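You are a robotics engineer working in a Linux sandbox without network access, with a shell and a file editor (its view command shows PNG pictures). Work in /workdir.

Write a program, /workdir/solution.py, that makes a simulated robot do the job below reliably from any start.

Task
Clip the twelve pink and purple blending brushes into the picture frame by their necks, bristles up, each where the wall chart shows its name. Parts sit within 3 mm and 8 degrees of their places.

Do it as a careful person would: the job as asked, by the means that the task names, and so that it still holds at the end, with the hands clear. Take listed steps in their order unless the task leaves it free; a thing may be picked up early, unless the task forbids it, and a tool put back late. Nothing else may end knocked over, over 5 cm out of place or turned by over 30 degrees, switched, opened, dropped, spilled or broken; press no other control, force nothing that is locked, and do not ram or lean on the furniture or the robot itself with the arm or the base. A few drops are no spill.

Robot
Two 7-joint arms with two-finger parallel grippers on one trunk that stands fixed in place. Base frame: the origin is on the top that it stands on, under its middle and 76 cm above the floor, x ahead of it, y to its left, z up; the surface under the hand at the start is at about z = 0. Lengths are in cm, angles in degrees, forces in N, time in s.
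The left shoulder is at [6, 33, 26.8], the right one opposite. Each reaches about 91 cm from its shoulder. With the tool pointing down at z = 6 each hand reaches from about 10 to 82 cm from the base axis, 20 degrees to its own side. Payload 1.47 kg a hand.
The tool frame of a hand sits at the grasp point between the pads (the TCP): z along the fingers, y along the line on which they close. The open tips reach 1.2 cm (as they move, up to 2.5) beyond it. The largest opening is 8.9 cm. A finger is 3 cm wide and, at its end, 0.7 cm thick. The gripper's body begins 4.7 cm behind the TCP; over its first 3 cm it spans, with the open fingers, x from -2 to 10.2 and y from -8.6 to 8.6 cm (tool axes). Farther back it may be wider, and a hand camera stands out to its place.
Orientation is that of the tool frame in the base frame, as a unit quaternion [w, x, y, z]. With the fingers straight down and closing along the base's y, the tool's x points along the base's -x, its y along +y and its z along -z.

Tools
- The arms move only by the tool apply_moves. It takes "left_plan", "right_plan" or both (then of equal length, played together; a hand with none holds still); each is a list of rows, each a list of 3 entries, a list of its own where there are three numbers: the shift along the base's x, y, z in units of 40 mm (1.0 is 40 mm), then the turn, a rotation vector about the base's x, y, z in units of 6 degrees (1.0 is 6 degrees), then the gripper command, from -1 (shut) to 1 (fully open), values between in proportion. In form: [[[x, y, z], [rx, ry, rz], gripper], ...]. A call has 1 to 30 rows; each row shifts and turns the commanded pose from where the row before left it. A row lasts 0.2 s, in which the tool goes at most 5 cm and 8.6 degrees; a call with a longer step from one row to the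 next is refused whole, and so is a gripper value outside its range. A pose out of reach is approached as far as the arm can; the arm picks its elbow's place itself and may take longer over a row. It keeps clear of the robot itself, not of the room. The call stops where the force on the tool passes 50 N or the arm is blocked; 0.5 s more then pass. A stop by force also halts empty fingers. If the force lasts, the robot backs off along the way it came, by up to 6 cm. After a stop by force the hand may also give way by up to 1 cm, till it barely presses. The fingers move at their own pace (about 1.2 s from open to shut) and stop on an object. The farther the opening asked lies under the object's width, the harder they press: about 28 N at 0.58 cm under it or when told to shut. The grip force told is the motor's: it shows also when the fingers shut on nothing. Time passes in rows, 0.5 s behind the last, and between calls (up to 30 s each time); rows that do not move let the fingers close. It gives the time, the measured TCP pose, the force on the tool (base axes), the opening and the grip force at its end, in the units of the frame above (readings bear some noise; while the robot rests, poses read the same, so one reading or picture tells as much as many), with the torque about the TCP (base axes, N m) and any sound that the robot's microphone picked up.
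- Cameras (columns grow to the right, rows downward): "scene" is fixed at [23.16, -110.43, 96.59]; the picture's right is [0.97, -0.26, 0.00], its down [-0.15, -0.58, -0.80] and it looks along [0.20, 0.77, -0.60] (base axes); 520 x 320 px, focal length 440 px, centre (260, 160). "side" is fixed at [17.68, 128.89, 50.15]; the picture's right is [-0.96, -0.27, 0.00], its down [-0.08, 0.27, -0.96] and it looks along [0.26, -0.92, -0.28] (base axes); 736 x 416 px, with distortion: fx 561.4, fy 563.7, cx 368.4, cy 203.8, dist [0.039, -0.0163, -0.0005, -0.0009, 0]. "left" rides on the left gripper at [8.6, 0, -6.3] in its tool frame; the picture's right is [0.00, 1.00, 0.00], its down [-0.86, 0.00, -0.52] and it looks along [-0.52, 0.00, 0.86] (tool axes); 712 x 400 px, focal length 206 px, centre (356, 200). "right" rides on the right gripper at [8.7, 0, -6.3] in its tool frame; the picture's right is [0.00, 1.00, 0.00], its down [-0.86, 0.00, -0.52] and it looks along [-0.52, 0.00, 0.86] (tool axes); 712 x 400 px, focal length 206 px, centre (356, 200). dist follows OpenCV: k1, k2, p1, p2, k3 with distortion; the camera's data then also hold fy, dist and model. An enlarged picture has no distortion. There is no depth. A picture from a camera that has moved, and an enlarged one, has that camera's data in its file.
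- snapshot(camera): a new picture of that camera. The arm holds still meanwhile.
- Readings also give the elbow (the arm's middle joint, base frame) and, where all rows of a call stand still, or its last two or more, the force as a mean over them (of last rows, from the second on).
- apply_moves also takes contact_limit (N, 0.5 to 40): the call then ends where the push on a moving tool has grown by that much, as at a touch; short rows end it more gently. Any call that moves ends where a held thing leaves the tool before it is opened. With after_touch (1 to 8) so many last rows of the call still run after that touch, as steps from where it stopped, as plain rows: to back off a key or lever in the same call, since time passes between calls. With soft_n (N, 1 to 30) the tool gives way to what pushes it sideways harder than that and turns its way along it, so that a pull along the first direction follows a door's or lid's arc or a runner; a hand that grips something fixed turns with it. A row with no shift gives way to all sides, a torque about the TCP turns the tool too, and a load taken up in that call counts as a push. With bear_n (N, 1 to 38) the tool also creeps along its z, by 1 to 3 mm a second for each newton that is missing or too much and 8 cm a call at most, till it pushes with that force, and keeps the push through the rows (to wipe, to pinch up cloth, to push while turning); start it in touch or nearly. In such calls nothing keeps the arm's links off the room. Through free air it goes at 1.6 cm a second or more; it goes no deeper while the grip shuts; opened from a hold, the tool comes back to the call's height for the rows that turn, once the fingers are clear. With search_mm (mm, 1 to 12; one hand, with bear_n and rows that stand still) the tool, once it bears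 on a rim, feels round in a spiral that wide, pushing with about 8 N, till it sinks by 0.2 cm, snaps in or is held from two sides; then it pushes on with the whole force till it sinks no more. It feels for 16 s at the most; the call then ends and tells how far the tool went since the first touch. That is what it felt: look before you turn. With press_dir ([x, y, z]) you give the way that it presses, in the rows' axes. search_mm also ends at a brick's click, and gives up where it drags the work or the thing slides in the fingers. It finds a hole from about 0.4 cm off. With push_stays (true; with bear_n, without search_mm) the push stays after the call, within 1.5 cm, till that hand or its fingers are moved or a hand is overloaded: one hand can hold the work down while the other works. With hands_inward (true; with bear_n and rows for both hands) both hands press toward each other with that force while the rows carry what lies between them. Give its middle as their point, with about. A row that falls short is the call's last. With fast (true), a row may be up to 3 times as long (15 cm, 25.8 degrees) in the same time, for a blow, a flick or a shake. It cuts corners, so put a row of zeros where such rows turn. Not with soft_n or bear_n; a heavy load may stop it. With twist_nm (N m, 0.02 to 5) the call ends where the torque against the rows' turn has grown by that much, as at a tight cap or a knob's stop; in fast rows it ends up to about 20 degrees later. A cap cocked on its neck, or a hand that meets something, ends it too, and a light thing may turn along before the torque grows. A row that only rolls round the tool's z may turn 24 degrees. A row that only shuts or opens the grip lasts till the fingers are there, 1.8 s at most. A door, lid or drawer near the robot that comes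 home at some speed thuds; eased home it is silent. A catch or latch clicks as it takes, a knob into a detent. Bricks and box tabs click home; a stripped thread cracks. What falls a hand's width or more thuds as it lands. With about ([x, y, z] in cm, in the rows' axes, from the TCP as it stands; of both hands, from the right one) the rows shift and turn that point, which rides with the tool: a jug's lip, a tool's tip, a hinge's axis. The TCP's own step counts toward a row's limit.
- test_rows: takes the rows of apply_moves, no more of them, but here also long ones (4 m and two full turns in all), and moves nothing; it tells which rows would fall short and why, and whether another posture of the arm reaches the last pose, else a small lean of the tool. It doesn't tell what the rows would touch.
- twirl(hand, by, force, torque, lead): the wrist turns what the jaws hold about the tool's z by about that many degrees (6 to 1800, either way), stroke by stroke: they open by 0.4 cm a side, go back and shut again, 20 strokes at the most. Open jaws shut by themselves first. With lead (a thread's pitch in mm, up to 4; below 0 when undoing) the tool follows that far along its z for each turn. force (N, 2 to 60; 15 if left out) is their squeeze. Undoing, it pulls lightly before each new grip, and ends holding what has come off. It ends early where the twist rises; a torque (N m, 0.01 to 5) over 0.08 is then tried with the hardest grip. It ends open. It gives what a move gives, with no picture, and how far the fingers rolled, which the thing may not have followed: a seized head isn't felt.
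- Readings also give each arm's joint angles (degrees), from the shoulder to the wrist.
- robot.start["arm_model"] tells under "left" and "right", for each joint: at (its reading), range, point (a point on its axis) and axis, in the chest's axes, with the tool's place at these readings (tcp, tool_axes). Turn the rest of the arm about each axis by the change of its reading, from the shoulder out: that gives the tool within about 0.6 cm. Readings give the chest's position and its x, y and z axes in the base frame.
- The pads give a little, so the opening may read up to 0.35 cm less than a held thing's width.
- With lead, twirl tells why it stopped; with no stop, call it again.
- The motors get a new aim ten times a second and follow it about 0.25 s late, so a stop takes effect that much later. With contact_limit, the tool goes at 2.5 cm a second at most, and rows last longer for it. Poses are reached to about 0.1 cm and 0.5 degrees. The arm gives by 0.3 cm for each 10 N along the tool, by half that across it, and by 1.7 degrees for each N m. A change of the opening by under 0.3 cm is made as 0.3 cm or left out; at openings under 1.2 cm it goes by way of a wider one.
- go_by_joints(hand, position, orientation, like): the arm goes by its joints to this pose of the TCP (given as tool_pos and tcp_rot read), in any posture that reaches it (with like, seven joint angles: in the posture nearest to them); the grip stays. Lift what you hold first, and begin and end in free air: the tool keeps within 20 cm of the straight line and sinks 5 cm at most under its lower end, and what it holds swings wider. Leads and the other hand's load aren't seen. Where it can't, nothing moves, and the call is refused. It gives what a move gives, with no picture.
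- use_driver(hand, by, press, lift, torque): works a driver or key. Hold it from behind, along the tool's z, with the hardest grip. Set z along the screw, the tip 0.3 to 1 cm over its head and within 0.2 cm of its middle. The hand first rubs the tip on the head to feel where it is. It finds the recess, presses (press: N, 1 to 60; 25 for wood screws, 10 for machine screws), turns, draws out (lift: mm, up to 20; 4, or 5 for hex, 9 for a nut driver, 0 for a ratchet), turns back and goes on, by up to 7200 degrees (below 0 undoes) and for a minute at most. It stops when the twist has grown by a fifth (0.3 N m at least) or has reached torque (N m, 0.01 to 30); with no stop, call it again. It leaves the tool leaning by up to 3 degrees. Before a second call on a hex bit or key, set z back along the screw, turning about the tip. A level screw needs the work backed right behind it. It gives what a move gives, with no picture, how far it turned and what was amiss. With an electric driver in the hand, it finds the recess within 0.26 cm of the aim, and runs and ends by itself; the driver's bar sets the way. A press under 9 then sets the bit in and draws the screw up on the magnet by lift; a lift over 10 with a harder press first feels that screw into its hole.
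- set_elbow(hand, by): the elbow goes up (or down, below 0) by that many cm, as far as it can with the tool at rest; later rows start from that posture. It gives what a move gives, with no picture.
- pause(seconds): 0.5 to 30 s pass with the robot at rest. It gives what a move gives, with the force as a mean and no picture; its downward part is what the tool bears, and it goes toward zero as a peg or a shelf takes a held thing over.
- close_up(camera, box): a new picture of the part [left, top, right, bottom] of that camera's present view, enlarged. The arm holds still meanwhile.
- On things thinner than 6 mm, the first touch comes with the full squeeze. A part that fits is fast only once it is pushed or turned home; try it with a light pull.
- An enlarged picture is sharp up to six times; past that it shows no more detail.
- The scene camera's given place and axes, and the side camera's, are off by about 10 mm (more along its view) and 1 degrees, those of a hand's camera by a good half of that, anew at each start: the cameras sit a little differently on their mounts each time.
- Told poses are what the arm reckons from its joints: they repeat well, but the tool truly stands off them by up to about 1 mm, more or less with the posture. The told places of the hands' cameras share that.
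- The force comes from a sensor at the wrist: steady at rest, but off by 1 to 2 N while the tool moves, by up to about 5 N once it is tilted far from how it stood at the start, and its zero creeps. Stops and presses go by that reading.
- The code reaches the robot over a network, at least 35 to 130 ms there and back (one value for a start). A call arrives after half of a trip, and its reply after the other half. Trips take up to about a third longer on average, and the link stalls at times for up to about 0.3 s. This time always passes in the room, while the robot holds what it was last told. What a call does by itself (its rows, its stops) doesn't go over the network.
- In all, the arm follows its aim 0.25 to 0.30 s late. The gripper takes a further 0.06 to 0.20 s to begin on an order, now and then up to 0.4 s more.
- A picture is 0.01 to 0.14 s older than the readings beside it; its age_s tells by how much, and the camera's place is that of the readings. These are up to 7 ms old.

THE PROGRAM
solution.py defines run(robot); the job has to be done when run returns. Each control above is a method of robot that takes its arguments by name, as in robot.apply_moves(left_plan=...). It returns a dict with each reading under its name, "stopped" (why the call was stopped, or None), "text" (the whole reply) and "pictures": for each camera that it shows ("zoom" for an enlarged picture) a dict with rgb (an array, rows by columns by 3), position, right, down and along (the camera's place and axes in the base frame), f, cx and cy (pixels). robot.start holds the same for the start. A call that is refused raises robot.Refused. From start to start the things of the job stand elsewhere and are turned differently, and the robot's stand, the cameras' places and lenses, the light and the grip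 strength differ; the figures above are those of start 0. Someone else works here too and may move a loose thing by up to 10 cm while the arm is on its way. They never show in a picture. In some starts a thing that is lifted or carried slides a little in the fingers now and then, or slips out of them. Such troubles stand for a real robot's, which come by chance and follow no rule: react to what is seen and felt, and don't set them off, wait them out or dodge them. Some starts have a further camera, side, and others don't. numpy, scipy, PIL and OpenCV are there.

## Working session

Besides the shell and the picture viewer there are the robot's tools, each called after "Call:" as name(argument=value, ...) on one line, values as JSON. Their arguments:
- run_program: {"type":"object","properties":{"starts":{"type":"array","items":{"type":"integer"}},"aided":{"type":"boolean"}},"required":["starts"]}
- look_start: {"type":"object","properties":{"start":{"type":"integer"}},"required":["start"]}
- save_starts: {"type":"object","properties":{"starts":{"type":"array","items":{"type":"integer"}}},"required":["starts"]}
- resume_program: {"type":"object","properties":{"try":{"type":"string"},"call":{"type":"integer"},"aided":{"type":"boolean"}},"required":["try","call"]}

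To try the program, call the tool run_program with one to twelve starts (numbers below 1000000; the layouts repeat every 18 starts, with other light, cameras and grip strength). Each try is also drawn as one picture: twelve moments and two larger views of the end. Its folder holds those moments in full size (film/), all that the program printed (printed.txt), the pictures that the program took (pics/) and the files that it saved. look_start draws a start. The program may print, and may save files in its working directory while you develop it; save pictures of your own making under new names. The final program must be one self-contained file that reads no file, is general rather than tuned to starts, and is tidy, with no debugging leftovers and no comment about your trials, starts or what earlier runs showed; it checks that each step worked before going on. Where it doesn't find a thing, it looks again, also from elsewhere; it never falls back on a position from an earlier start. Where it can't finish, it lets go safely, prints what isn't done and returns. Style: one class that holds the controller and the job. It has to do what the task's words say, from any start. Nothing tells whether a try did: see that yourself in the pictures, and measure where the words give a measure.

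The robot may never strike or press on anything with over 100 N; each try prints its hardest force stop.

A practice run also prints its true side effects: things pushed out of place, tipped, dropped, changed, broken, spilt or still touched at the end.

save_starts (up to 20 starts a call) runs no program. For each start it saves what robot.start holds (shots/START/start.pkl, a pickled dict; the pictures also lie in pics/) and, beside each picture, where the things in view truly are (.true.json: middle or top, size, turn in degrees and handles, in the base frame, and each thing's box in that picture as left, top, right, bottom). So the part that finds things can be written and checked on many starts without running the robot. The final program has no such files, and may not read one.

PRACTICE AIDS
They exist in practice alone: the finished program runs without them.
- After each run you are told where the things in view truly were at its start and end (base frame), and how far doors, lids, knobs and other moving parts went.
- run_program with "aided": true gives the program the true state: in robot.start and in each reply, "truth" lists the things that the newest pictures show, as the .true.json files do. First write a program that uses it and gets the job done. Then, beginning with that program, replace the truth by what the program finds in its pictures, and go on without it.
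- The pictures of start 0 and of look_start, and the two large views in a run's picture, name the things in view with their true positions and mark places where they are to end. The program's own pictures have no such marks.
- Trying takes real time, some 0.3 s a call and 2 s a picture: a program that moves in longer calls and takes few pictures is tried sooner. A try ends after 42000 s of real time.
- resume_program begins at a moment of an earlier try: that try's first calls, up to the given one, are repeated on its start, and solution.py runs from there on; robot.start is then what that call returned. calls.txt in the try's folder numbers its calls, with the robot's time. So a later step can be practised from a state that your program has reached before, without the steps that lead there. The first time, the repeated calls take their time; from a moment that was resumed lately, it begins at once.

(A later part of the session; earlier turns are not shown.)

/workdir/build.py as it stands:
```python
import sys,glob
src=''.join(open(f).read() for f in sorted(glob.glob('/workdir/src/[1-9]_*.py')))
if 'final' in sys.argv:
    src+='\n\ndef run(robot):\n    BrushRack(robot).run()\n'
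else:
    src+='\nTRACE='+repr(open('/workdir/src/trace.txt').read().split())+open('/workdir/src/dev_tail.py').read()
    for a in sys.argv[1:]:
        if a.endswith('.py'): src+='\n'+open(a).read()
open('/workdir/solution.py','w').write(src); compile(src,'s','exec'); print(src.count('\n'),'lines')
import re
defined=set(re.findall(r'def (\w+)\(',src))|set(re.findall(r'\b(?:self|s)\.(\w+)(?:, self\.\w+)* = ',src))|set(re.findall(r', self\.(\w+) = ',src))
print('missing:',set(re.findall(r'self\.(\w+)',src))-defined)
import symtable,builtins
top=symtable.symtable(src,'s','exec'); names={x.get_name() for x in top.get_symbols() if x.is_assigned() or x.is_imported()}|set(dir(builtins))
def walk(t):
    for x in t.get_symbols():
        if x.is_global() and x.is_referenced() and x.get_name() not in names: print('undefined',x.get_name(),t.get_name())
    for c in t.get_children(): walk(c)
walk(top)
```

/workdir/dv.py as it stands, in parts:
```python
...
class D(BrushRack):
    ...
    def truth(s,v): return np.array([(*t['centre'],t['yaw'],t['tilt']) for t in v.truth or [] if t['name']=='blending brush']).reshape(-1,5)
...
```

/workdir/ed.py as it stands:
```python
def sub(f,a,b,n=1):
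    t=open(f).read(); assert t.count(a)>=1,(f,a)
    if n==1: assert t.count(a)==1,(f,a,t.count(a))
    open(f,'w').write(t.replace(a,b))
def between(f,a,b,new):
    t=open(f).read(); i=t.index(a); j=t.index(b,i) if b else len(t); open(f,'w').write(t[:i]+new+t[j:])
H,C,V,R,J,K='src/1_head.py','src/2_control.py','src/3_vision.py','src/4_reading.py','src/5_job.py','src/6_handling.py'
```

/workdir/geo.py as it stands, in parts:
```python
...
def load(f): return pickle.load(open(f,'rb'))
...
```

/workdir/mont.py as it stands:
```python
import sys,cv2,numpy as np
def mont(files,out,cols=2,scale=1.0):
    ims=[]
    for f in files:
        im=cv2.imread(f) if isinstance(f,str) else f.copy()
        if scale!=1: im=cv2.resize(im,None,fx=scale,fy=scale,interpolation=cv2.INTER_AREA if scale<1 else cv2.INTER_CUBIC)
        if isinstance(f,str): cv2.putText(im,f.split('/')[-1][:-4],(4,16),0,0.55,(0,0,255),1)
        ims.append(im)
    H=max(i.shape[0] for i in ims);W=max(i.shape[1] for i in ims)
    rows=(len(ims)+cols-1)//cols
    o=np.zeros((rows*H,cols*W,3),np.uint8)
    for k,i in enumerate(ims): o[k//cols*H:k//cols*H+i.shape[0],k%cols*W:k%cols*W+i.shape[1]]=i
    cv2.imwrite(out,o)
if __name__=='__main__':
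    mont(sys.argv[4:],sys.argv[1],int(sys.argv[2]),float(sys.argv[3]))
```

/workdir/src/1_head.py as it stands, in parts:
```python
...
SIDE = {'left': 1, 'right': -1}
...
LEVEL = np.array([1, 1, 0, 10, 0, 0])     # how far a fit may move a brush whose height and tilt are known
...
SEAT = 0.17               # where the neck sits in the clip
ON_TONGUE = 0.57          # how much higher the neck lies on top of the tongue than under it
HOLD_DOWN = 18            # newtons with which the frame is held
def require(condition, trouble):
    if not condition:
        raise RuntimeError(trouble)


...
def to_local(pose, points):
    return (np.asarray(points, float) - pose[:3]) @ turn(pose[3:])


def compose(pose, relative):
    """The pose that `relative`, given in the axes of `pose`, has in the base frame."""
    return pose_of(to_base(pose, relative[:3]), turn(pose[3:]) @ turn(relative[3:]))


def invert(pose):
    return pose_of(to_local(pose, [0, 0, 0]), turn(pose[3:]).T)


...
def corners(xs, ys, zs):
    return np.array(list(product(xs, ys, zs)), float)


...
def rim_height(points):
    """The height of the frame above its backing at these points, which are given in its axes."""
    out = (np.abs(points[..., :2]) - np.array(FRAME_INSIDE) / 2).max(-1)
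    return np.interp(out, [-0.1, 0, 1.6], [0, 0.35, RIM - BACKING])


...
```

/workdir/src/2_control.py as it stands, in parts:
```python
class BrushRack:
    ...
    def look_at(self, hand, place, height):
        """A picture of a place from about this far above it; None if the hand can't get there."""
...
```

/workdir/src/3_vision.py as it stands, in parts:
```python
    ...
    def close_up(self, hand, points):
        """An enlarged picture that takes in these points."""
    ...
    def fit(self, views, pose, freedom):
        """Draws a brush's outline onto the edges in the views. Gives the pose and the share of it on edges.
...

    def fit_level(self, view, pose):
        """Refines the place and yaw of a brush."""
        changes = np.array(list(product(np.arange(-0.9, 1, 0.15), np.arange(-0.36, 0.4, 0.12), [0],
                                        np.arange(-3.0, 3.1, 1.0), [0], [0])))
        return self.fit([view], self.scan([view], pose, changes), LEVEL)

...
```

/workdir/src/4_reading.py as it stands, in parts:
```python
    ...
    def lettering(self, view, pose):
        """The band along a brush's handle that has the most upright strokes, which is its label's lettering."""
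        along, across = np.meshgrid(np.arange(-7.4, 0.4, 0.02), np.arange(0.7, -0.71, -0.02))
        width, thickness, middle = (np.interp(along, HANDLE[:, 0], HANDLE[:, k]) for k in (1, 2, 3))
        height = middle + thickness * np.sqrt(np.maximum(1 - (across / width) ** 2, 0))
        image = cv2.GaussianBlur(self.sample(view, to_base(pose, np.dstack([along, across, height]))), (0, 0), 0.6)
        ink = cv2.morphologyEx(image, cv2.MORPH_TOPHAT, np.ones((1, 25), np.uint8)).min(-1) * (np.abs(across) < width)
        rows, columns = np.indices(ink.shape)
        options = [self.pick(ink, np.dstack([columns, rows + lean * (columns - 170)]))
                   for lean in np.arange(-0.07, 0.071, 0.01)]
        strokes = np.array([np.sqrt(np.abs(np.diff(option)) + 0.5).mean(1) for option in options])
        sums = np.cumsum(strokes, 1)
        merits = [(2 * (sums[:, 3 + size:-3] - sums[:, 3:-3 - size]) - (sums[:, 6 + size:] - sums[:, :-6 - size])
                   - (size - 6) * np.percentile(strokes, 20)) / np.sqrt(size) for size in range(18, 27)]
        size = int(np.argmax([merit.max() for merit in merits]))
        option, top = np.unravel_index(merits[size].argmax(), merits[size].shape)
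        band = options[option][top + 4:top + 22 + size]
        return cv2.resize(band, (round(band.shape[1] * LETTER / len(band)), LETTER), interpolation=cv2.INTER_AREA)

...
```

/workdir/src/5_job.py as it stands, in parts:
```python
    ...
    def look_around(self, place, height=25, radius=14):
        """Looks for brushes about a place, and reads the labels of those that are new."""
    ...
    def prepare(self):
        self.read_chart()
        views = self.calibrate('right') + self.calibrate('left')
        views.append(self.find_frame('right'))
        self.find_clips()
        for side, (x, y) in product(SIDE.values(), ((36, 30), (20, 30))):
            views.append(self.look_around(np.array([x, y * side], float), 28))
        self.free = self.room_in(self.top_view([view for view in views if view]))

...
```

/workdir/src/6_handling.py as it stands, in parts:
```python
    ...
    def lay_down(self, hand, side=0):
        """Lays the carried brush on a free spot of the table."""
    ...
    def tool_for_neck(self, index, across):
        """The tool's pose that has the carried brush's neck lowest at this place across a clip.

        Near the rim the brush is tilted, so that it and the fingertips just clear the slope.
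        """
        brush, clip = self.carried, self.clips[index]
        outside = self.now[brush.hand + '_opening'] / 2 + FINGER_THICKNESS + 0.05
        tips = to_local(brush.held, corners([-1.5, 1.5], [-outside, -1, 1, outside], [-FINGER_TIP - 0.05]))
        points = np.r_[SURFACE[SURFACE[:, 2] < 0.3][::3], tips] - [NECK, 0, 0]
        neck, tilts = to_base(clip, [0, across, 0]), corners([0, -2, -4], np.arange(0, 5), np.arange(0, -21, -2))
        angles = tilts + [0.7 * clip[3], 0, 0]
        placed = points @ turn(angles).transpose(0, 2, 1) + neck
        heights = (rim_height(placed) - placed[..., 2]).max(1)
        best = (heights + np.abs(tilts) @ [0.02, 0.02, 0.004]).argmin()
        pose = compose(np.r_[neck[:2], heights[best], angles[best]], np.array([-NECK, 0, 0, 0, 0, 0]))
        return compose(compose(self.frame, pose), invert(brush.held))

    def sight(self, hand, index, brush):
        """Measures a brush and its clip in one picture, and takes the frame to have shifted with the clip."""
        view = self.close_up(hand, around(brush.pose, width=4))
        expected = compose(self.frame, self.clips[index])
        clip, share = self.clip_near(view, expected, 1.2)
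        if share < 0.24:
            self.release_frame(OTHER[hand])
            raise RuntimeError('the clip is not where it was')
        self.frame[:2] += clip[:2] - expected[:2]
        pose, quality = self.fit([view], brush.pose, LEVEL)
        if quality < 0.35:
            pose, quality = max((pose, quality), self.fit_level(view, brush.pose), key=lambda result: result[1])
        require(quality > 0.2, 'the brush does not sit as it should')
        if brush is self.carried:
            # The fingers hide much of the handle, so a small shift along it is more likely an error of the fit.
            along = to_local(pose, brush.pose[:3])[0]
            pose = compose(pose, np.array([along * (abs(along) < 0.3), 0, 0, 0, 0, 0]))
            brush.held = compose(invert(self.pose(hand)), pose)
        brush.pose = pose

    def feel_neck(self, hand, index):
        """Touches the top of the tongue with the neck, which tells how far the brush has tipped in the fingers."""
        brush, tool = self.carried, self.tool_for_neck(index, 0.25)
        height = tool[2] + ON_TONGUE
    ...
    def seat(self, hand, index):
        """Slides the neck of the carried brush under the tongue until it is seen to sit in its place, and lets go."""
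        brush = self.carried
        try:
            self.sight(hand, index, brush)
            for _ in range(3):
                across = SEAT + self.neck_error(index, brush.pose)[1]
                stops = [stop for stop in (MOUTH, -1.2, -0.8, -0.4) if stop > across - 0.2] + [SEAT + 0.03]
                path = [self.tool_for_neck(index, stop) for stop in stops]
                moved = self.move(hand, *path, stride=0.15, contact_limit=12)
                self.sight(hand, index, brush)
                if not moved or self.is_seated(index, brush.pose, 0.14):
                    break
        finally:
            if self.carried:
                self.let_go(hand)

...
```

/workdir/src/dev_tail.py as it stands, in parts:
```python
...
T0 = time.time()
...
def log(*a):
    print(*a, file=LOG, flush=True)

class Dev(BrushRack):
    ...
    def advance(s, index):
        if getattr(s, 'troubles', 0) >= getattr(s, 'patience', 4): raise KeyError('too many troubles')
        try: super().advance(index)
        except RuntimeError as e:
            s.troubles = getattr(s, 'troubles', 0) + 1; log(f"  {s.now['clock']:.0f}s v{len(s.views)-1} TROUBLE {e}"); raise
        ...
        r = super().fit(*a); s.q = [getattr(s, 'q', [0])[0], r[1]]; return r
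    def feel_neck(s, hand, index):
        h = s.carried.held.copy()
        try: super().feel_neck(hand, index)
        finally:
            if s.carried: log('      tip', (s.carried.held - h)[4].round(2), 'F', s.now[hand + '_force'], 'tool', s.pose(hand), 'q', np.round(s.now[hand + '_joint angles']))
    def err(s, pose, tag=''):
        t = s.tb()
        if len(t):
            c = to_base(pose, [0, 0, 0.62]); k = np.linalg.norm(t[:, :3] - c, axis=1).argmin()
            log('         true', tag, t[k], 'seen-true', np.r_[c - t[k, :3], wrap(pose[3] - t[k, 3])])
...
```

```bash
cd /workdir; ls runs | tail -3; cat runs/018_start38/log.txt; echo ------; cat runs/018_start39/log.txt
```

```text
017_start38
018_start38
018_start39
34s [64] v7 solve_mount([v2,v3,v4,v5,v6,v7]) -> [ 0.33  0.14 -0.06 -0.24 -0.09 -0.11]
53s [99] v13 solve_mount([v8,v9,v10,v11,v12,v13]) -> [-0.36  0.08  0.95 -0.26  0.13 -0.48]
61s [112] v14 fit_frame(v14, [45.   4.   0.9  0.   0.   0. ]) -> [44.87  4.23  0.9   0.24  0.    0.  ]
76s [147] v23 look_around([36. 30.], 28) -> v19
80s [155] v25 look_around([20. 30.], 28) -> v24
83s [169] v33 look_around([ 36. -30.], 28) -> v26
88s [177] v35 look_around([ 20. -30.], 28) -> v34
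 92s [184] v36 look_around([37.62 35.6 ], 22) -> v36
  95s [192] v37 fit_frame(v37, [44.8  4.   0.9  0.   0.   0. ]) -> [44.93  4.27  0.9   0.12  0.    0.  ]
 107s [216] v37 hold_frame(right, 0) -> None
   114s v38 take left [37.5  35.56  0.58 -1.02  0.   -0.  ] (-3.5, 180, 0) op 1.84 q 0.62
         true take [40.5 35.6  1.2  1.   0. ] seen-true [-3.   -0.04  0.   -2.02]
      sight [ 0.51 -3.17  2.99 -5.05] frame+ [0.08 0.08] held [ -4.22   0.23  -2.12 176.46  -0.12  -0.12] op 1.84 F [0.3, -0.1, 0.3] Fh [-6.6, -1.5, 17.8] q [0.66 0.26]
         true  [55.9 12.   5.   4.   0. ] seen-true [-2.34 -0.47  0.08 -5.93]
      tip 0.0 F [-0.3, 0.0, 0.6] tool [  48.77   14.43    3.66 -174.15   -0.57   -0.14] q [ 142.  -38. -117.  125.  -49.   47.   63.]
  124s v39 TROUBLE the brush has tipped too far in the fingers
 132s [312] v39 lay_down(left) -> None
 134s [323] v41 look_around([54.01 26.03], 22) -> v40
 134s [323] v41 hold_frame(right, 0) -> None
   142s v42 take left [56.27 26.51  0.58  4.94 -0.    0.  ] (-3.5, 180, 0) op 1.89 q 0.54
         true take [56.3 26.7  1.2  4.   0. ] seen-true [-0.03 -0.19 -0.    0.94]
      sight [-0.02 -2.63  3.02 -2.23] frame+ [-0.02 -0.02] held [ -3.5    0.04  -2.11 178.83   0.22   0.23] op 1.89 F [0.1, 0.1, 0.2] Fh [-5.9, -1.4, 17.6] q [0.66 0.52]
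         true  [53.1 11.9  5.1  1.   0. ] seen-true [-0.11 -0.03  0.   -0.11]
      tip 0.78 F [0.2, -0.4, -0.2] tool [  49.34   14.35    4.24 -176.68    0.34    0.24] q [ 142.  -38. -116.  125.  -49.   47.   61.]
      sight [-0.05 -1.99  0.11 -0.98] frame+ [0.02 0.  ] held [ -3.5    0.05  -2.16 178.82   1.     0.23] op 1.89 F [0.0, -0.2, 0.1] Fh [-6.2, -1.8, 17.7] q [0.71 0.52]
         true  [53.  12.4  2.3  2.   2. ] seen-true [-0.06  0.04 -0.1   0.14]
      sight [-0.02 -0.6   0.02 -0.96] frame+ [-0.1  0.4] held [ -3.5    0.08  -2.16 178.73   1.     0.23] op 1.84 F [-0.4, -3.7, 2.0] Fh [-3.4, 2.4, 18.3] q [0.54 0.55]
         true  [52.9 14.2  2.1  2.   0. ] seen-true [-0.1   0.03  0.04  0.16]
      sight [ 0.07  0.22  0.09 -0.85] frame+ [ 0.02 -0.06] held [ -3.5    0.1   -2.16 178.72   1.     0.23] op 1.84 F [0.9, -2.4, 2.4] Fh [-3.2, 2.5, 18.3] q [0.55 0.54]
         true  [53.  15.   2.2  2.   1. ] seen-true [-0.14 -0.02 -0.02  0.27]
      sight [ 0.07  0.23  0.06 -0.79] frame+ [0. 0.] held [ -3.5    0.09  -2.16 178.78   1.     0.23] op 1.84 F [0.7, 0.0, 5.2] Fh [-3.4, 2.4, 18.5] q [0.54 0.49]
         true  [53.  15.   2.1  2.   0. ] seen-true [-0.14 -0.01  0.05  0.33]
      sight [ 0.24  0.26  0.   -0.77] frame+ [0.   0.02] held [ -3.5    0.09  -2.16 178.78   1.     0.23] op 2.53 F [0.3, 0.0, 0.4] Fh [-3.2, 2.4, 18.3] q [0.55 0.56]
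         true  [52.9 15.   2.1  2.   0. ] seen-true [0.13 0.04 0.   0.35]
  165s v48 TROUBLE the brush does not sit in its place
 167s [463] v49 look_around([53.03 15.04], 22) -> v49
 167s [463] v49 hold_frame(right, 0) -> None
   176s v50 take left [52.97 15.04  1.48  1.55  0.   -0.  ] (-3.5, 180, 0) op 1.92 q 0.58
         true take [52.9 15.1  2.1  2.   0. ] seen-true [ 0.07 -0.06  0.   -0.45]
      sight [ 0.2   0.22  0.   -1.08] frame+ [-0.02  0.  ] held [  -3.54   -0.02   -2.4  -179.67    0.34    0.24] op 1.92 F [0.0, -0.5, 0.2] Fh [-3.2, 2.5, 18.3] q [0.57 0.43]
         true  [52.9 15.   2.1  2.   0. ] seen-true [0.07 0.02 0.   0.04]
      sight [ 0.04 -0.01  0.04 -1.18] frame+ [0. 0.] held [  -3.54   -0.02   -2.4  -179.78    0.34    0.23] op 1.92 F [0.3, -0.3, 0.4] Fh [-3.2, 2.4, 18.3] q [0.49 0.5 ]
         true  [52.8 14.8  2.2  2.   0. ] seen-true [ 0.02 -0.01 -0.06 -0.06]
      sight [ 0.09  0.04  0.   -0.85] frame+ [0.02 0.  ] held [  -3.54   -0.02   -2.4  -179.78    0.34    0.23] op 2.59 F [-0.3, -0.5, 0.0] Fh [-3.4, 2.3, 18.4] q [0.48 0.55]
         true  [52.8 14.8  2.1  2.   0. ] seen-true [0.09 0.02 0.   0.27]
180s [520] v53 fill(0) -> None
 186s [533] v54 look_around([ 32.46 -17.8 ], 22) -> v54
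  193s [545] v55 fit_frame(v55, [45.2  4.2  0.9  0.   0.   0. ]) -> [45.24  4.47  0.9   0.8   0.    0.  ]
 205s [571] v55 hold_frame(left, 3) -> None
   213s v56 take right [ 32.46 -17.83   0.58   8.5    0.     0.  ] (1.0, 180, 0) op 1.04 q 0.56
         true take [ 32.5 -17.9   1.2   9.    0. ] seen-true [-0.04  0.07  0.   -0.5 ]
 222s [659] v56 lay_down(right, -0.00) -> None
 225s [673] v57 look_around([ 50.06 -22.  ], 22) -> v57
 225s [673] v57 hold_frame(left, 3) -> None
   234s v58 take right [ 49.96 -21.92   0.58 329.85   0.     0.  ] (-3.5, 180, 0) op 1.84 q 0.67
         true take [ 50.1 -22.    1.2 -30.    0. ] seen-true [-0.14  0.08  0.   -0.15]
      sight [ 0.28 -2.56  3.01 -0.32] frame+ [-0.18  0.02] held [ -3.57   0.02  -2.08 179.43   0.19  -0.17] op 1.84 F [0.0, -0.1, -0.1] Fh [-5.3, 2.5, 18.7] q [0.68 0.37]
         true  [53.4 -1.3  5.  -1.   0. ] seen-true [-0.12  0.05  0.11 -0.02]
      tip 1.66 F [-0.1, 0.0, -0.1] tool [  49.5     1.37    4.31 -179.77    0.11    0.  ] q [ 72.  37. -37. 107.  30.  46.  18.]
      sight [-0.04 -1.75  0.07  0.35] frame+ [0.04 0.02] held [ -3.56  -0.01  -2.18 179.41   1.85  -0.17] op 1.84 F [0.0, 0.1, 0.0] Fh [-5.3, 2.7, 18.8] q [0.67 0.39]
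         true  [53.1 -0.5  2.2  0.   2. ] seen-true [-0.09  0.04 -0.03 -0.35]
      sight [-0.08 -0.06  0.05 -0.18] frame+ [0. 0.] held [ -3.56   0.03  -2.18 178.78   1.85  -0.19] op 1.84 F [-0.1, 0.9, 0.0] Fh [-5.4, 2.7, 18.8] q [0.46 0.43]
         true  [53.1  1.2  2.1 -1.   1. ] seen-true [-0.1   0.06  0.05  0.12]
      sight [ 0.02 -0.1   0.    0.25] frame+ [-0.08  0.04] held [ -3.56   0.03  -2.18 178.78   1.85  -0.19] op 2.53 F [-0.2, 0.0, 0.1] Fh [-5.4, 2.8, 19.0] q [0.53 0.75]
         true  [53.1  1.2  2.1  0.   0. ] seen-true [-0.09  0.04  0.   -0.45]
252s [811] v62 fill(3) -> None
mount {'left': array([-0.36,  0.08,  0.95, -0.26,  0.13, -0.48]), 'right': array([ 0.33,  0.14, -0.06, -0.24, -0.09, -0.11])} frame [45.02  4.55  0.9   0.8   0.    0.  ]
clips [55.88 14.72  3.8  55.92 10.26  1.3  56.05  5.8   1.3  56.1   1.14 -0.7  56.18 -2.32 -0.2  56.05 -6.    0.3  40.53 13.55  0.3  40.71  9.61 -0.7  40.7   5.67  1.3  40.88  1.75  0.8  40.98 -1.95  2.8  40.75 -5.61 -0.2 ]
loose [ 33.84 -20.92   0.58 354.67   0.    -0.  ] 0.67 (4, array([0.42, 0.78]))
loose [ 18.63 -24.76   0.58 278.23  -0.     0.  ] 0.65 (7, array([0.6 , 0.75]))
loose [ 32.57 -27.13   0.58   0.67  -0.     0.  ] 0.59 (8, array([0.54, 0.79]))
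loose [ 32.89 -30.18   0.58   5.03  -0.    -0.  ] 0.57 (9, array([0.5 , 0.74]))
loose [ 32.88 -24.27   0.58 358.79  -0.    -0.  ] 0.55 (5, array([0.41, 0.75]))
loose [37.11 39.29  0.58 -0.89  0.   -0.  ] 0.62 (11, array([0.54, 0.59]))
loose [37.92 31.9   0.58  7.41  0.   -0.  ] 0.61 (1, array([0.53, 0.8 ]))
loose [ 37.05  27.48   0.58 350.44  -0.    -0.  ] 0.56 (2, array([0.56, 0.78]))
loose [ 32.29 -32.82   0.58   3.48  -0.     0.  ] 0.56 (11, array([0.49, 0.81]))
loose [ 39.84 -37.81   0.58   7.8    0.    -0.  ] 0.55 (10, array([0.46, 0.76]))
loose [ 21.2   36.47   0.58 318.79  -0.    -0.  ] 0.57 (6, array([0.53, 0.81]))
------
29s [55] v7 solve_mount([v2,v3,v4,v5,v6,v7]) -> [-0.23 -0.31  0.23 -0.77  0.18 -0.47]
54s [99] v13 solve_mount([v8,v9,v10,v11,v12,v13]) -> [-0.31 -0.14  0.13  0.27 -0.07  0.39]
63s [113] v14 fit_frame(v14, [45.2  9.   0.9  0.   0.   0. ]) -> [45.07  9.2   0.9   0.24  0.    0.  ]
77s [147] v22 look_around([36. 30.], 28) -> v19
81s [154] v24 look_around([20. 30.], 28) -> v23
85s [167] v30 look_around([ 36. -30.], 28) -> v25
89s [175] v32 look_around([ 20. -30.], 28) -> v31
 94s [186] v34 look_around([37.42 40.46], 22) -> v33
  100s [196] v35 fit_frame(v35, [45.2  9.   0.9  0.   0.   0. ]) -> [45.07  8.73  0.9   0.12  0.    0.  ]
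 112s [219] v35 hold_frame(right, 0) -> None
   120s v36 take left [37.4  40.47  0.58 -1.27  0.   -0.  ] (-3.5, 180, 0) op 1.86 q 0.75
         true take [37.4 40.5  1.2 -1.   0. ] seen-true [ 0.   -0.03  0.   -0.27]
      sight [-0.14 -3.14  3.   -0.25] frame+ [0.1  0.56] held [  -3.42    0.04   -2.06 -179.46    0.46    0.34] op 1.86 F [0.1, -0.2, -0.2] Fh [-5.8, -3.9, 17.4] q [0.64 0.49]
         true  [52.7 16.3  5.1  2.   0. ] seen-true [-0.02 -0.05 -0.    0.37]
      tip 1.05 F [0.1, -0.1, -0.2] tool [  49.23   19.47    4.2  -178.74    0.34    0.35] q [ 130.  -40. -111.  129.  -54.   48.   56.]
      sight [ 0.04 -1.93  0.07 -0.72] frame+ [0.02 0.02] held [  -3.42    0.06   -2.12 -179.35    1.51    0.35] op 1.86 F [0.1, 0.1, 0.3] Fh [-6.2, -4.3, 17.6] q [0.7  0.48]
         true  [52.8 17.5  2.2  2.   1. ] seen-true [ 0.01  0.01 -0.04 -0.1 ]
      sight [-0.09 -0.24 -0.03 -1.46] frame+ [-0.02  0.16] held [ -3.42   0.14  -2.12 179.67   1.51   0.33] op 1.86 F [-0.5, -1.4, 0.6] Fh [-4.2, -1.9, 17.9] q [0.42 0.5 ]
         true  [52.6 19.4  2.1  1.   0. ] seen-true [-0.   -0.01  0.    0.16]
      sight [-0.02 -0.05  0.07 -0.79] frame+ [0. 0.] held [  -3.42    0.11   -2.12 -180.      1.51    0.34] op 1.86 F [-1.2, -2.3, 2.7] Fh [-4.0, -2.3, 18.1] q [0.42 0.51]
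         true  [52.7 19.6  2.2  2.   1. ] seen-true [-0.04 -0.05 -0.04 -0.17]
      sight [ 0.09 -0.08  0.   -1.83] frame+ [0.02 0.  ] held [  -3.42    0.11   -2.12 -180.      1.51    0.34] op 2.51 F [-0.4, -0.4, -0.2] Fh [-4.1, -2.2, 17.9] q [0.62 0.42]
         true  [52.8 19.8  2.1  2.   0. ] seen-true [-0.01 -0.22  0.   -1.21]
141s [334] v41 fill(0) -> None
 149s [351] v42 look_around([45.19  9.47], 30) -> v42
 152s [357] v43 look_around([40.  0.], 30) -> v43
 155s [365] v44 look_around([40. 22.], 30) -> v44
 159s [374] v45 look_around([56.  0.], 30) -> v45
 162s [382] v46 look_around([56. 22.], 30) -> v46
 166s [392] v47 look_around([24.  0.], 30) -> v47
 170s [399] v48 look_around([24. 22.], 30) -> v48
 175s [413] v51 look_around([ 40. -22.], 30) -> v49
 178s [418] v52 look_around([ 32.62 -12.89], 22) -> v52
  185s [429] v53 fit_frame(v53, [45.   9.   0.9  0.   0.   0. ]) -> [45.1   9.27  0.9   0.4   0.    0.  ]
 197s [454] v53 hold_frame(left, 3) -> None
   207s v54 take right [ 32.57 -12.99   0.58   8.7    0.    -0.  ] (1.0, 180, 0) op 1.03 q 0.62
         true take [ 32.5 -13.    1.2  10.    0. ] seen-true [ 0.07  0.01  0.   -1.3 ]
 217s [545] v54 lay_down(right, -0.00) -> None
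 219s [553] v55 look_around([15.99 -9.99], 22) -> v55
 219s [553] v55 hold_frame(left, 3) -> None
   228s v56 take right [ 16.03 -10.05   0.58  60.82   0.    -0.  ] (-3.5, 180, 0) op 1.82 q 0.78
         true take [ 15.9 -10.1   1.2  61.    0. ] seen-true [ 0.13  0.05  0.   -0.18]
      sight [-0.23 -2.44  3.02  0.35] frame+ [0.36 0.  ] held [ -3.55   0.09  -2.08 179.98   0.16  -0.04] op 1.82 F [-0.1, -0.3, -0.2] Fh [-5.4, 2.7, 17.4] q [0.61 0.4 ]
         true  [52.7  3.7  5.   0.   0. ] seen-true [ 0.11 -0.13  0.13 -0.25]
      tip 1.13 F [-0.4, -0.5, 0.3] tool [ 49.51   6.12   4.25 179.77   0.34   0.11] q [ 176.  -56. -120.   96.  -55.   62.   74.]
      sight [ 0.   -1.76  0.13  0.52] frame+ [0.   0.04] held [  -3.55    0.05   -2.15 -179.97    1.29   -0.04] op 1.82 F [-0.4, -0.3, 0.1] Fh [-5.4, 2.5, 17.1] q [0.6 0.4]
         true  [53.   4.3  2.2  0.   1. ] seen-true [ 0.05 -0.03  0.03 -0.08]
      sight [ 0.05 -0.15  0.09  0.09] frame+ [0.   0.04] held [ -3.55   0.07  -2.15 179.61   1.29  -0.05] op 1.82 F [0.0, -1.5, 2.4] Fh [-5.2, 2.8, 17.0] q [0.44 0.45]
         true  [53.   6.   2.1  0.   1. ] seen-true [ 0.12 -0.04  0.09 -0.51]
      sight [0.03 0.08 0.09 0.26] frame+ [ 0.   -0.04] held [ -3.55   0.09  -2.15 179.66   1.29  -0.05] op 1.82 F [-0.6, -1.1, 4.4] Fh [-5.2, 2.6, 17.2] q [0.4  0.41]
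         true  [53.   6.2  2.1  0.   0. ] seen-true [ 0.1  -0.07  0.09 -0.34]
      sight [-0.08  0.09  0.    0.3 ] frame+ [0.   0.02] held [ -3.55   0.09  -2.15 179.66   1.29  -0.05] op 2.51 F [-0.1, -0.4, -0.2] Fh [-5.1, 2.6, 17.0] q [0.53 0.63]
         true  [53.   6.2  2.1  0.   0. ] seen-true [-0.01 -0.04  0.   -0.3 ]
249s [705] v61 fill(3) -> None
mount {'left': array([-0.31, -0.14,  0.13,  0.27, -0.07,  0.39]), 'right': array([-0.23, -0.31,  0.23, -0.77,  0.18, -0.47])} frame [45.46  9.33  0.9   0.4   0.    0.  ]
clips [56.02 19.44  2.9  56.04 14.98  1.4  56.15 10.52  0.4  56.17  5.88 -0.6  56.23  2.43 -0.6  56.08 -1.24 -0.1  40.68 18.38 -0.1  40.84 14.42 -1.1  40.81 10.5   0.9  40.96  6.54  0.9  41.04  2.86  1.9  40.8  -0.8  -1.1 ]
loose [ 19.56 -19.17   0.58  74.28  -0.     0.  ] 0.69 (7, array([0.59, 0.76]))
loose [ 33.9  -16.07   0.58 354.39  -0.    -0.  ] 0.68 (4, array([0.41, 0.8 ]))
loose [ 32.91 -19.37   0.58 358.71   0.    -0.  ] 0.62 (5, array([0.43, 0.76]))
loose [ 32.77 -22.25   0.58   0.59   0.    -0.  ] 0.58 (8, array([0.54, 0.79]))
loose [ 32.92 -25.29   0.58   4.88  -0.    -0.  ] 0.46 (9, array([0.53, 0.77]))
loose [ 41.28 -33.56   0.58  32.94  -0.     0.  ] 0.77 (10, array([0.44, 0.75]))
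loose [ 32.41 -27.87   0.58   4.2   -0.     0.  ] 0.64 (11, array([0.52, 0.81]))
loose [ 36.73  32.6    0.58 348.44  -0.    -0.  ] 0.5 (2, array([0.57, 0.78]))
loose [37.77 36.83  0.58  7.39 -0.   -0.  ] 0.57 (1, array([0.52, 0.73]))
loose [ 37.01  44.19   0.58 358.98  -0.    -0.  ] 0.54 (11, array([0.52, 0.58]))
loose [ 19.39  39.4    0.58 251.21  -0.     0.  ] 0.64 (6, array([0.5 , 0.76]))
```

```bash
cd /workdir; stat -c '%y %n' runs/018_start3*/log.txt runs/018_start3*/film.png; cat dv.py; python dv.py 018_start38 3 0.7 36-39 44-48
```

```text
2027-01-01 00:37:47.672097697 +0000 runs/018_start38/log.txt
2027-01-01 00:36:05.052093946 +0000 runs/018_start39/log.txt
1970-01-01 00:00:00.000000000 +0000 runs/018_start38/film.png
1970-01-01 00:00:00.000000000 +0000 runs/018_start39/film.png
import pickle,sys,time,glob,os,numpy as np,cv2
sys.path.insert(0,'/workdir')
from mont import mont
np.set_printoptions(suppress=True,precision=2,linewidth=200)
exec(compile(''.join(open(f).read() for f in sorted(glob.glob('/workdir/src/[1-9]_*.py'))),'src','exec'))
class D(BrushRack):
    def __init__(s,run):
        super().__init__(SimpleNamespace(start={}))
        P=pickle.load(open(f'/workdir/runs/{run}/dev.pkl','rb')); s.run_name=run
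        s.mount,s.frame,s.clips,s.free=P['mount'],P['frame'],P['clips'],P['free']
        s.names=P.get('names') or [c['name'] for c in P['cells']]; s.brushes=[SimpleNamespace(**c) for c in P['brushes']]; s.V=P['views']
    def v(s,k):
        v=SimpleNamespace(**s.V[k]); v.rgb=cv2.imdecode(v.rgb,1); return v
    def tagged(s,t): return [s.v(k) for k,v in enumerate(s.V) if t in v['tag']]
    def truth(s,v): return np.array([(*t['centre'],t['yaw'],t['tilt']) for t in v.truth or [] if t['name']=='blending brush']).reshape(-1,5)
    def draw(s,v,poses=(),txt=''):
        im=np.ascontiguousarray(v.rgb[...,::-1])
        for p in poses:
            for a in s.project(v,to_base(p,s.outline(v,p)[0])): cv2.circle(im,tuple((a*16).astype(int)),10,(0,255,0),-1,shift=4)
        cv2.putText(im,f'{v.k} {v.tag[:24]} {txt}',(4,18),0,0.6,(0,0,255),2); return im
if __name__=='__main__':
    s=D(sys.argv[1]); ims=[]
    for a in sys.argv[4:]:
        if a[0].isdigit():
            r=[int(x) for x in a.split('-')]; ims+=[s.draw(s.v(k)) for k in range(r[0],min(r[-1]+1,len(s.V)))]
        else: ims+=[s.draw(v) for v in s.tagged(a)]
    mont(ims,'/workdir/tmp/m.png',int(sys.argv[2]),float(sys.argv[3]))
```

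View /workdir/tmp/m.png

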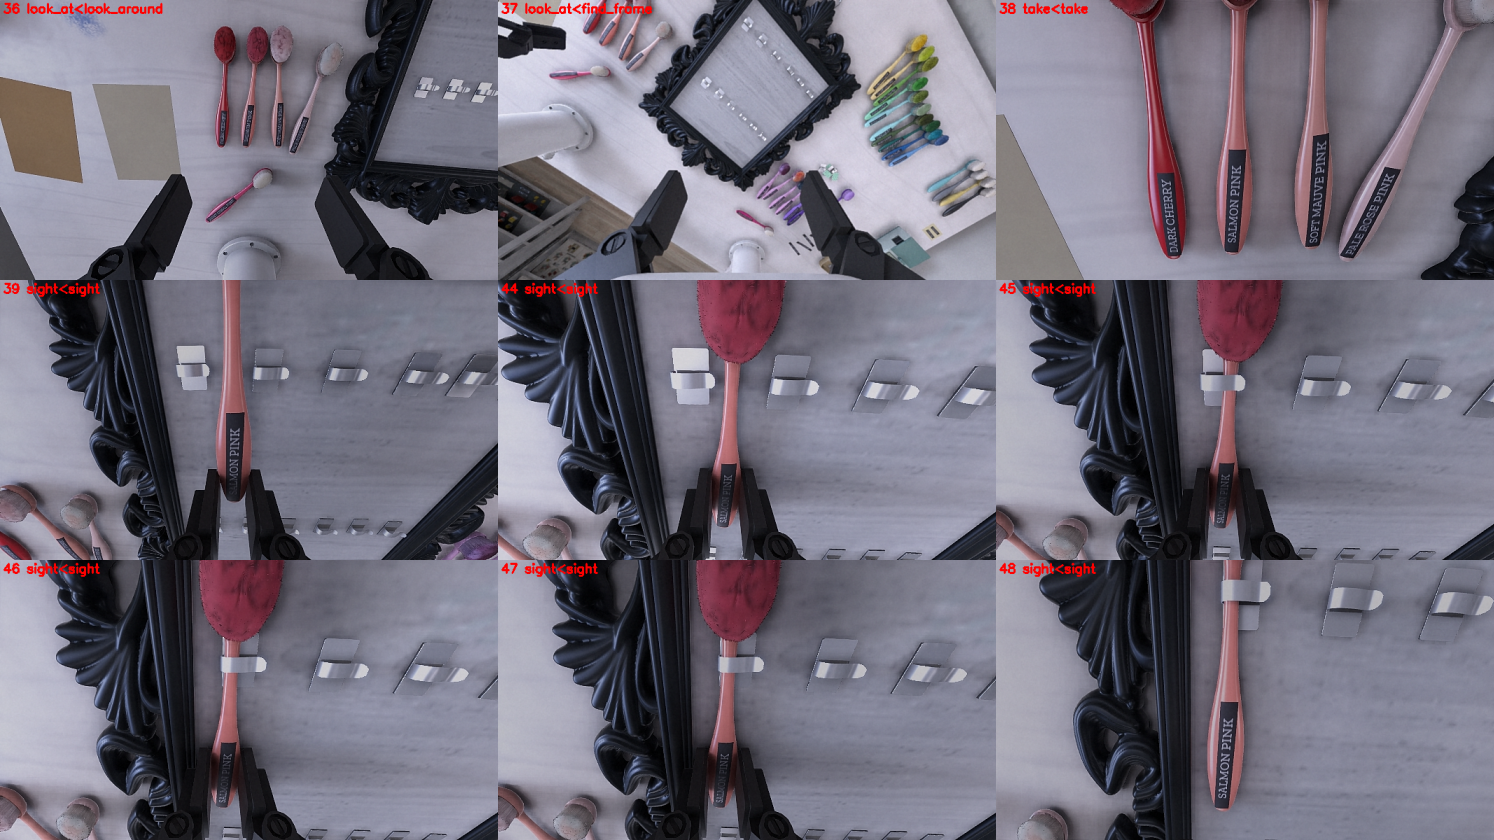

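```bash
cd /workdir; ls shots/0 shots/0/pics start0 start0/pics; python - <<'E'
import json,glob
for f in sorted(glob.glob('shots/0/pics/*true.json'))[:4]:
    T=json.load(open(f)); print(f, type(T))
    T=T if isinstance(T,list) else T.get('things',T)
    for t in T:
        if 'clip' in t['name'] or 'frame' in t['name'] or 'place' in json.dumps(t): print(json.dumps(t)[:300])
    break
E
```

```text
shots/0:
pics
start.pkl

shots/0/pics:
000_left.json
000_left.png
000_left.true.json
000_right.json
000_right.png
000_right.true.json
000_scene.json
000_scene.png
000_scene.true.json
000_side.json
000_side.png
000_side.true.json

start0:
pics

start0/pics:
000_left.json
000_left.png
000_right.json
000_right.png
000_scene.json
000_scene.png
000_side.json
000_side.png
shots/0/pics/000_left.true.json <class 'dict'>
{"name": "sixth lower clip tongue", "centre": [40.4, -5.7, 1.6], "moves": "turns", "axis": [-1.0, 0.02, 0.0], "pivot": [40.4, -5.1, 1.1], "now": -0.0, "shut_open": [0.0, 28.0], "box": [164, 141, 181, 145]}
{"name": "first lower clip tongue", "centre": [40.4, 13.4, 1.6], "moves": "turns", "axis": [-1.0, 0.01, 0.0], "pivot": [40.4, 14.0, 1.1], "now": -0.0, "shut_open": [0.0, 28.0], "box": [287, 140, 300, 146]}
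{"name": "fifth lower clip tongue", "centre": [40.7, -2.1, 1.6], "moves": "turns", "axis": [-1.0, -0.03, 0.0], "pivot": [40.7, -1.5, 1.1], "now": -0.0, "shut_open": [0.0, 28.0], "box": [188, 142, 204, 147]}
{"name": "loose clip tongue", "centre": [45.7, -25.5, 0.7], "moves": "turns", "axis": [0.86, 0.51, 0.0], "pivot": [46.0, -26.0, 0.2], "now": -0.0, "shut_open": [0.0, 28.0], "box": [75, 168, 84, 175]}
```

View /workdir/runs/018_start39/film.png

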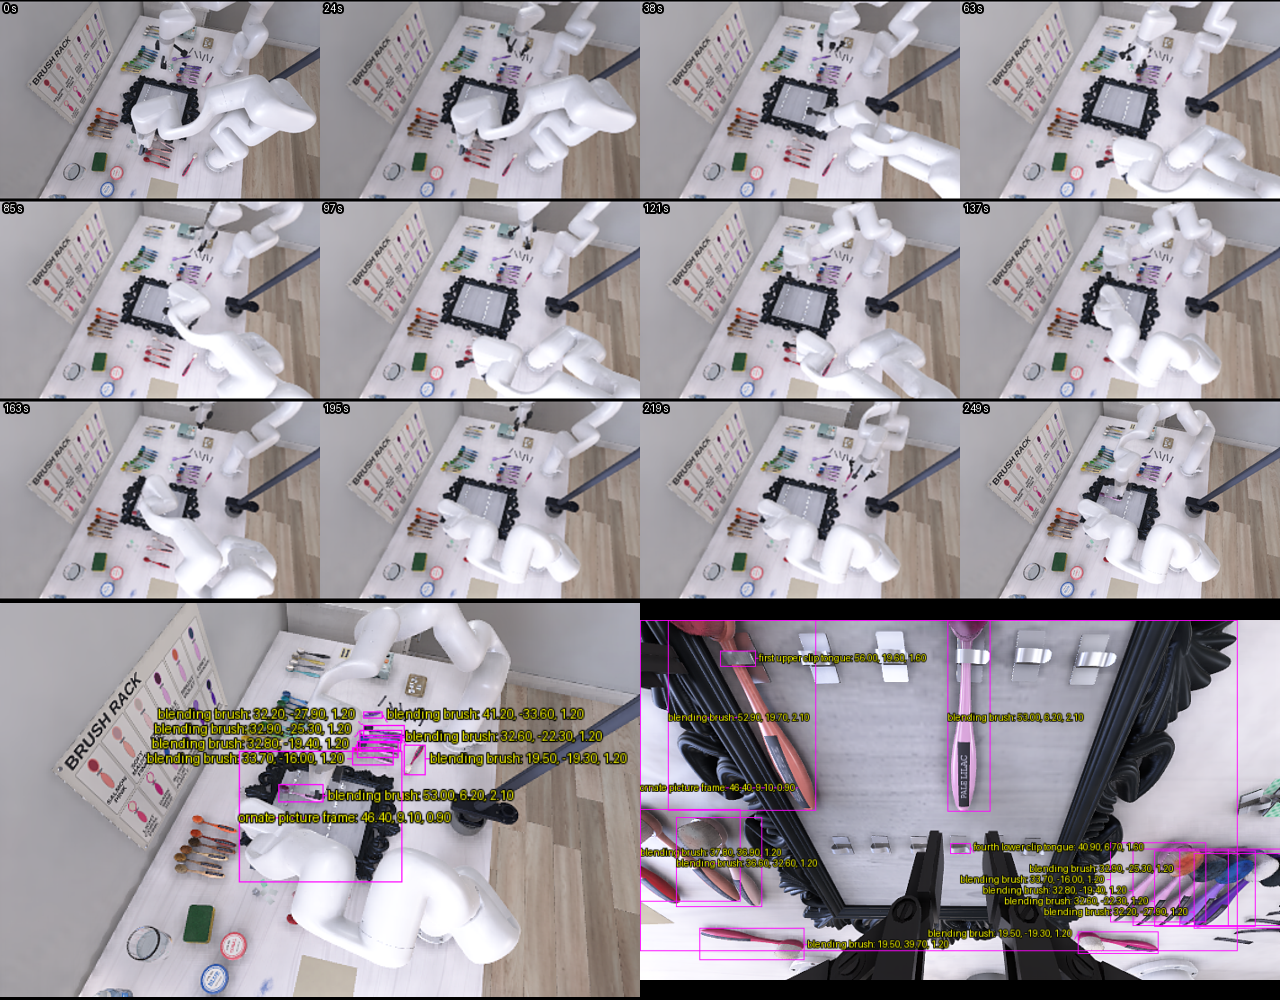

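View /workdir/start0/pics/000_left.png

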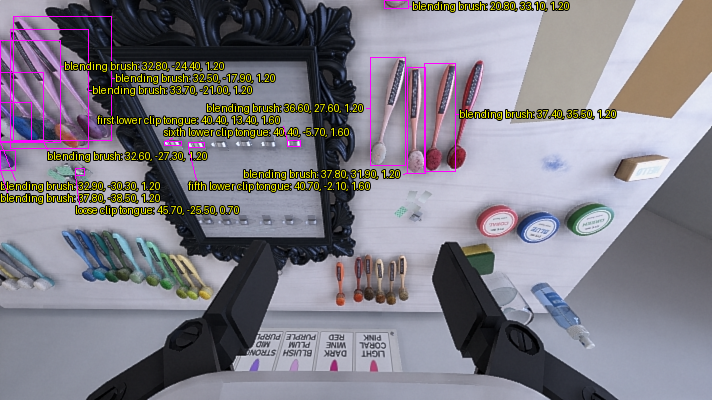

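```bash
cd /workdir; python - <<'E'
import json,glob
for f in sorted(glob.glob('shots/0/pics/*true.json')):
    T=json.load(open(f)); print(f, {k:(v if k!='things' else len(v)) for k,v in T.items()})
    for t in T['things']:
        if 'brush' not in t['name'] and 'tongue' not in t['name']: print('   ',json.dumps(t)[:250])
E
ls pics | head
```

```text
shots/0/pics/000_left.true.json {'time_s': 0.0, 'things': 16}
shots/0/pics/000_right.true.json {'time_s': 0.0, 'things': 16}
shots/0/pics/000_scene.true.json {'time_s': 0.0, 'things': 16}
shots/0/pics/000_side.true.json {'time_s': 0.0, 'things': 16}
```

```bash
cd /workdir; python - <<'E'
from dv import *
s=D('018_start38'); print(s.truth(s.v(38))[:3])
from ed import *
sub(H,"ON_TONGUE = 0.57 ","ON_TONGUE = 0.64 ")
sub(R,"np.maximum(1 - (across / width) ** 2, 0))","np.maximum(1 - (across / (width + 1e-6)) ** 2, 0))")
sub(V,'''    def fit_level(self, view, pose):
        """Refines the place and yaw of a brush."""
        changes = np.array(list(product(np.arange(-0.9, 1, 0.15),''','''    def fit_level(self, view, pose, reach=0.9):
        """Refines the place and yaw of a brush that may lie up to `reach` farther along."""
        changes = np.array(list(product(np.arange(-reach, reach + 0.1, 0.15),''')
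sub(J,'''        for side, (x, y) in product(SIDE.values(), ((36, 30), (20, 30))):
            views.append(self.look_around(np.array([x, y * side], float), 28))''','''        for side, x in product(SIDE.values(), (-9, -25)):
            views.append(self.look_around(self.frame[:2] + [x, 31 * side], 28))''')
sub(K,"heights = (rim_height(placed) - placed[..., 2]).max(1)","heights = (rim_height(placed) - placed[..., 2]).max(1) + 0.04")
between(K,"        pose, quality = self.fit([view], brush.pose, LEVEL)\n        if quality < 0.35:","    def feel_neck",'''        pose, quality = self.fit([view], brush.pose, LEVEL)
        if quality < 0.4:
            other, better = self.fit_level(view, brush.pose, 4.5)
            pose, quality = (other, better) if better > quality + 0.05 else (pose, quality)
        require(quality > 0.2, 'the brush does not sit as it should')
        along = to_local(pose, brush.pose[:3])[0]
        if brush is self.carried:
            # The fingers hide much of the handle, so a small shift along it is more likely an error of the fit.
            pose = compose(pose, np.array([along * (abs(along) < 0.3), 0, 0, 0, 0, 0]))
            brush.held = compose(invert(self.pose(hand)), pose)
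        brush.pose = pose
        require(abs(along) < 0.9, 'the brush has shifted along its length')

''')
sub(K,"            for _ in range(3):\n                across = SEAT","            for _ in range(5):\n                across = SEAT")
E
cat > tmp/full.py <<'E'
Dev.patience = 99
def _fill(self, index):
    bad = 0
    for _ in range(8):
        try:
            if self.carried: self.lay_down(self.carried.hand)
            self.advance(index)
        except (RuntimeError, self.robot.Refused) as trouble:
            print(f'Clip {index + 1}: {trouble}.'); bad += 1
            if 'slipped' in str(trouble):
                b = self.last_seen[index]; log('   DROP AT', b.pose)
                hand = b.hand; p = b.pose.copy()
                for dx, dy, h in ((0, 0, 28), (0, 7, 22), (0, -7, 22)):
                    v = self.look_at(hand, p[:2] + [dx, dy], h)
                    if v:
                        v.tag = 'drop'; self.close_up(hand, corners(p[0] + np.array([-13, 13]), p[1] + np.array([-13, 13]), [1])).tag = 'dropzoom'
                self.err(p, 'dropped')
            if bad >= 3 or 'not found' in str(trouble): break
        if index in self.clipped: break
    log(f"{self.now['clock']:.0f}s [{time.time() - T0:.0f}] v{len(self.views) - 1} FILL {index} {index in self.clipped} frame", self.frame)
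Dev.fill = _fill
E
echo -n "solve_mount lay_down" > src/trace.txt; python build.py tmp/full.py
```

```text
[[37.4 35.5  1.2 -1.   0. ]
 [37.8 31.9  1.2  8.   0. ]
 [36.8 27.4  1.2 -9.   0. ]]
1354 lines
missing: set()
undefined __class__ g
```

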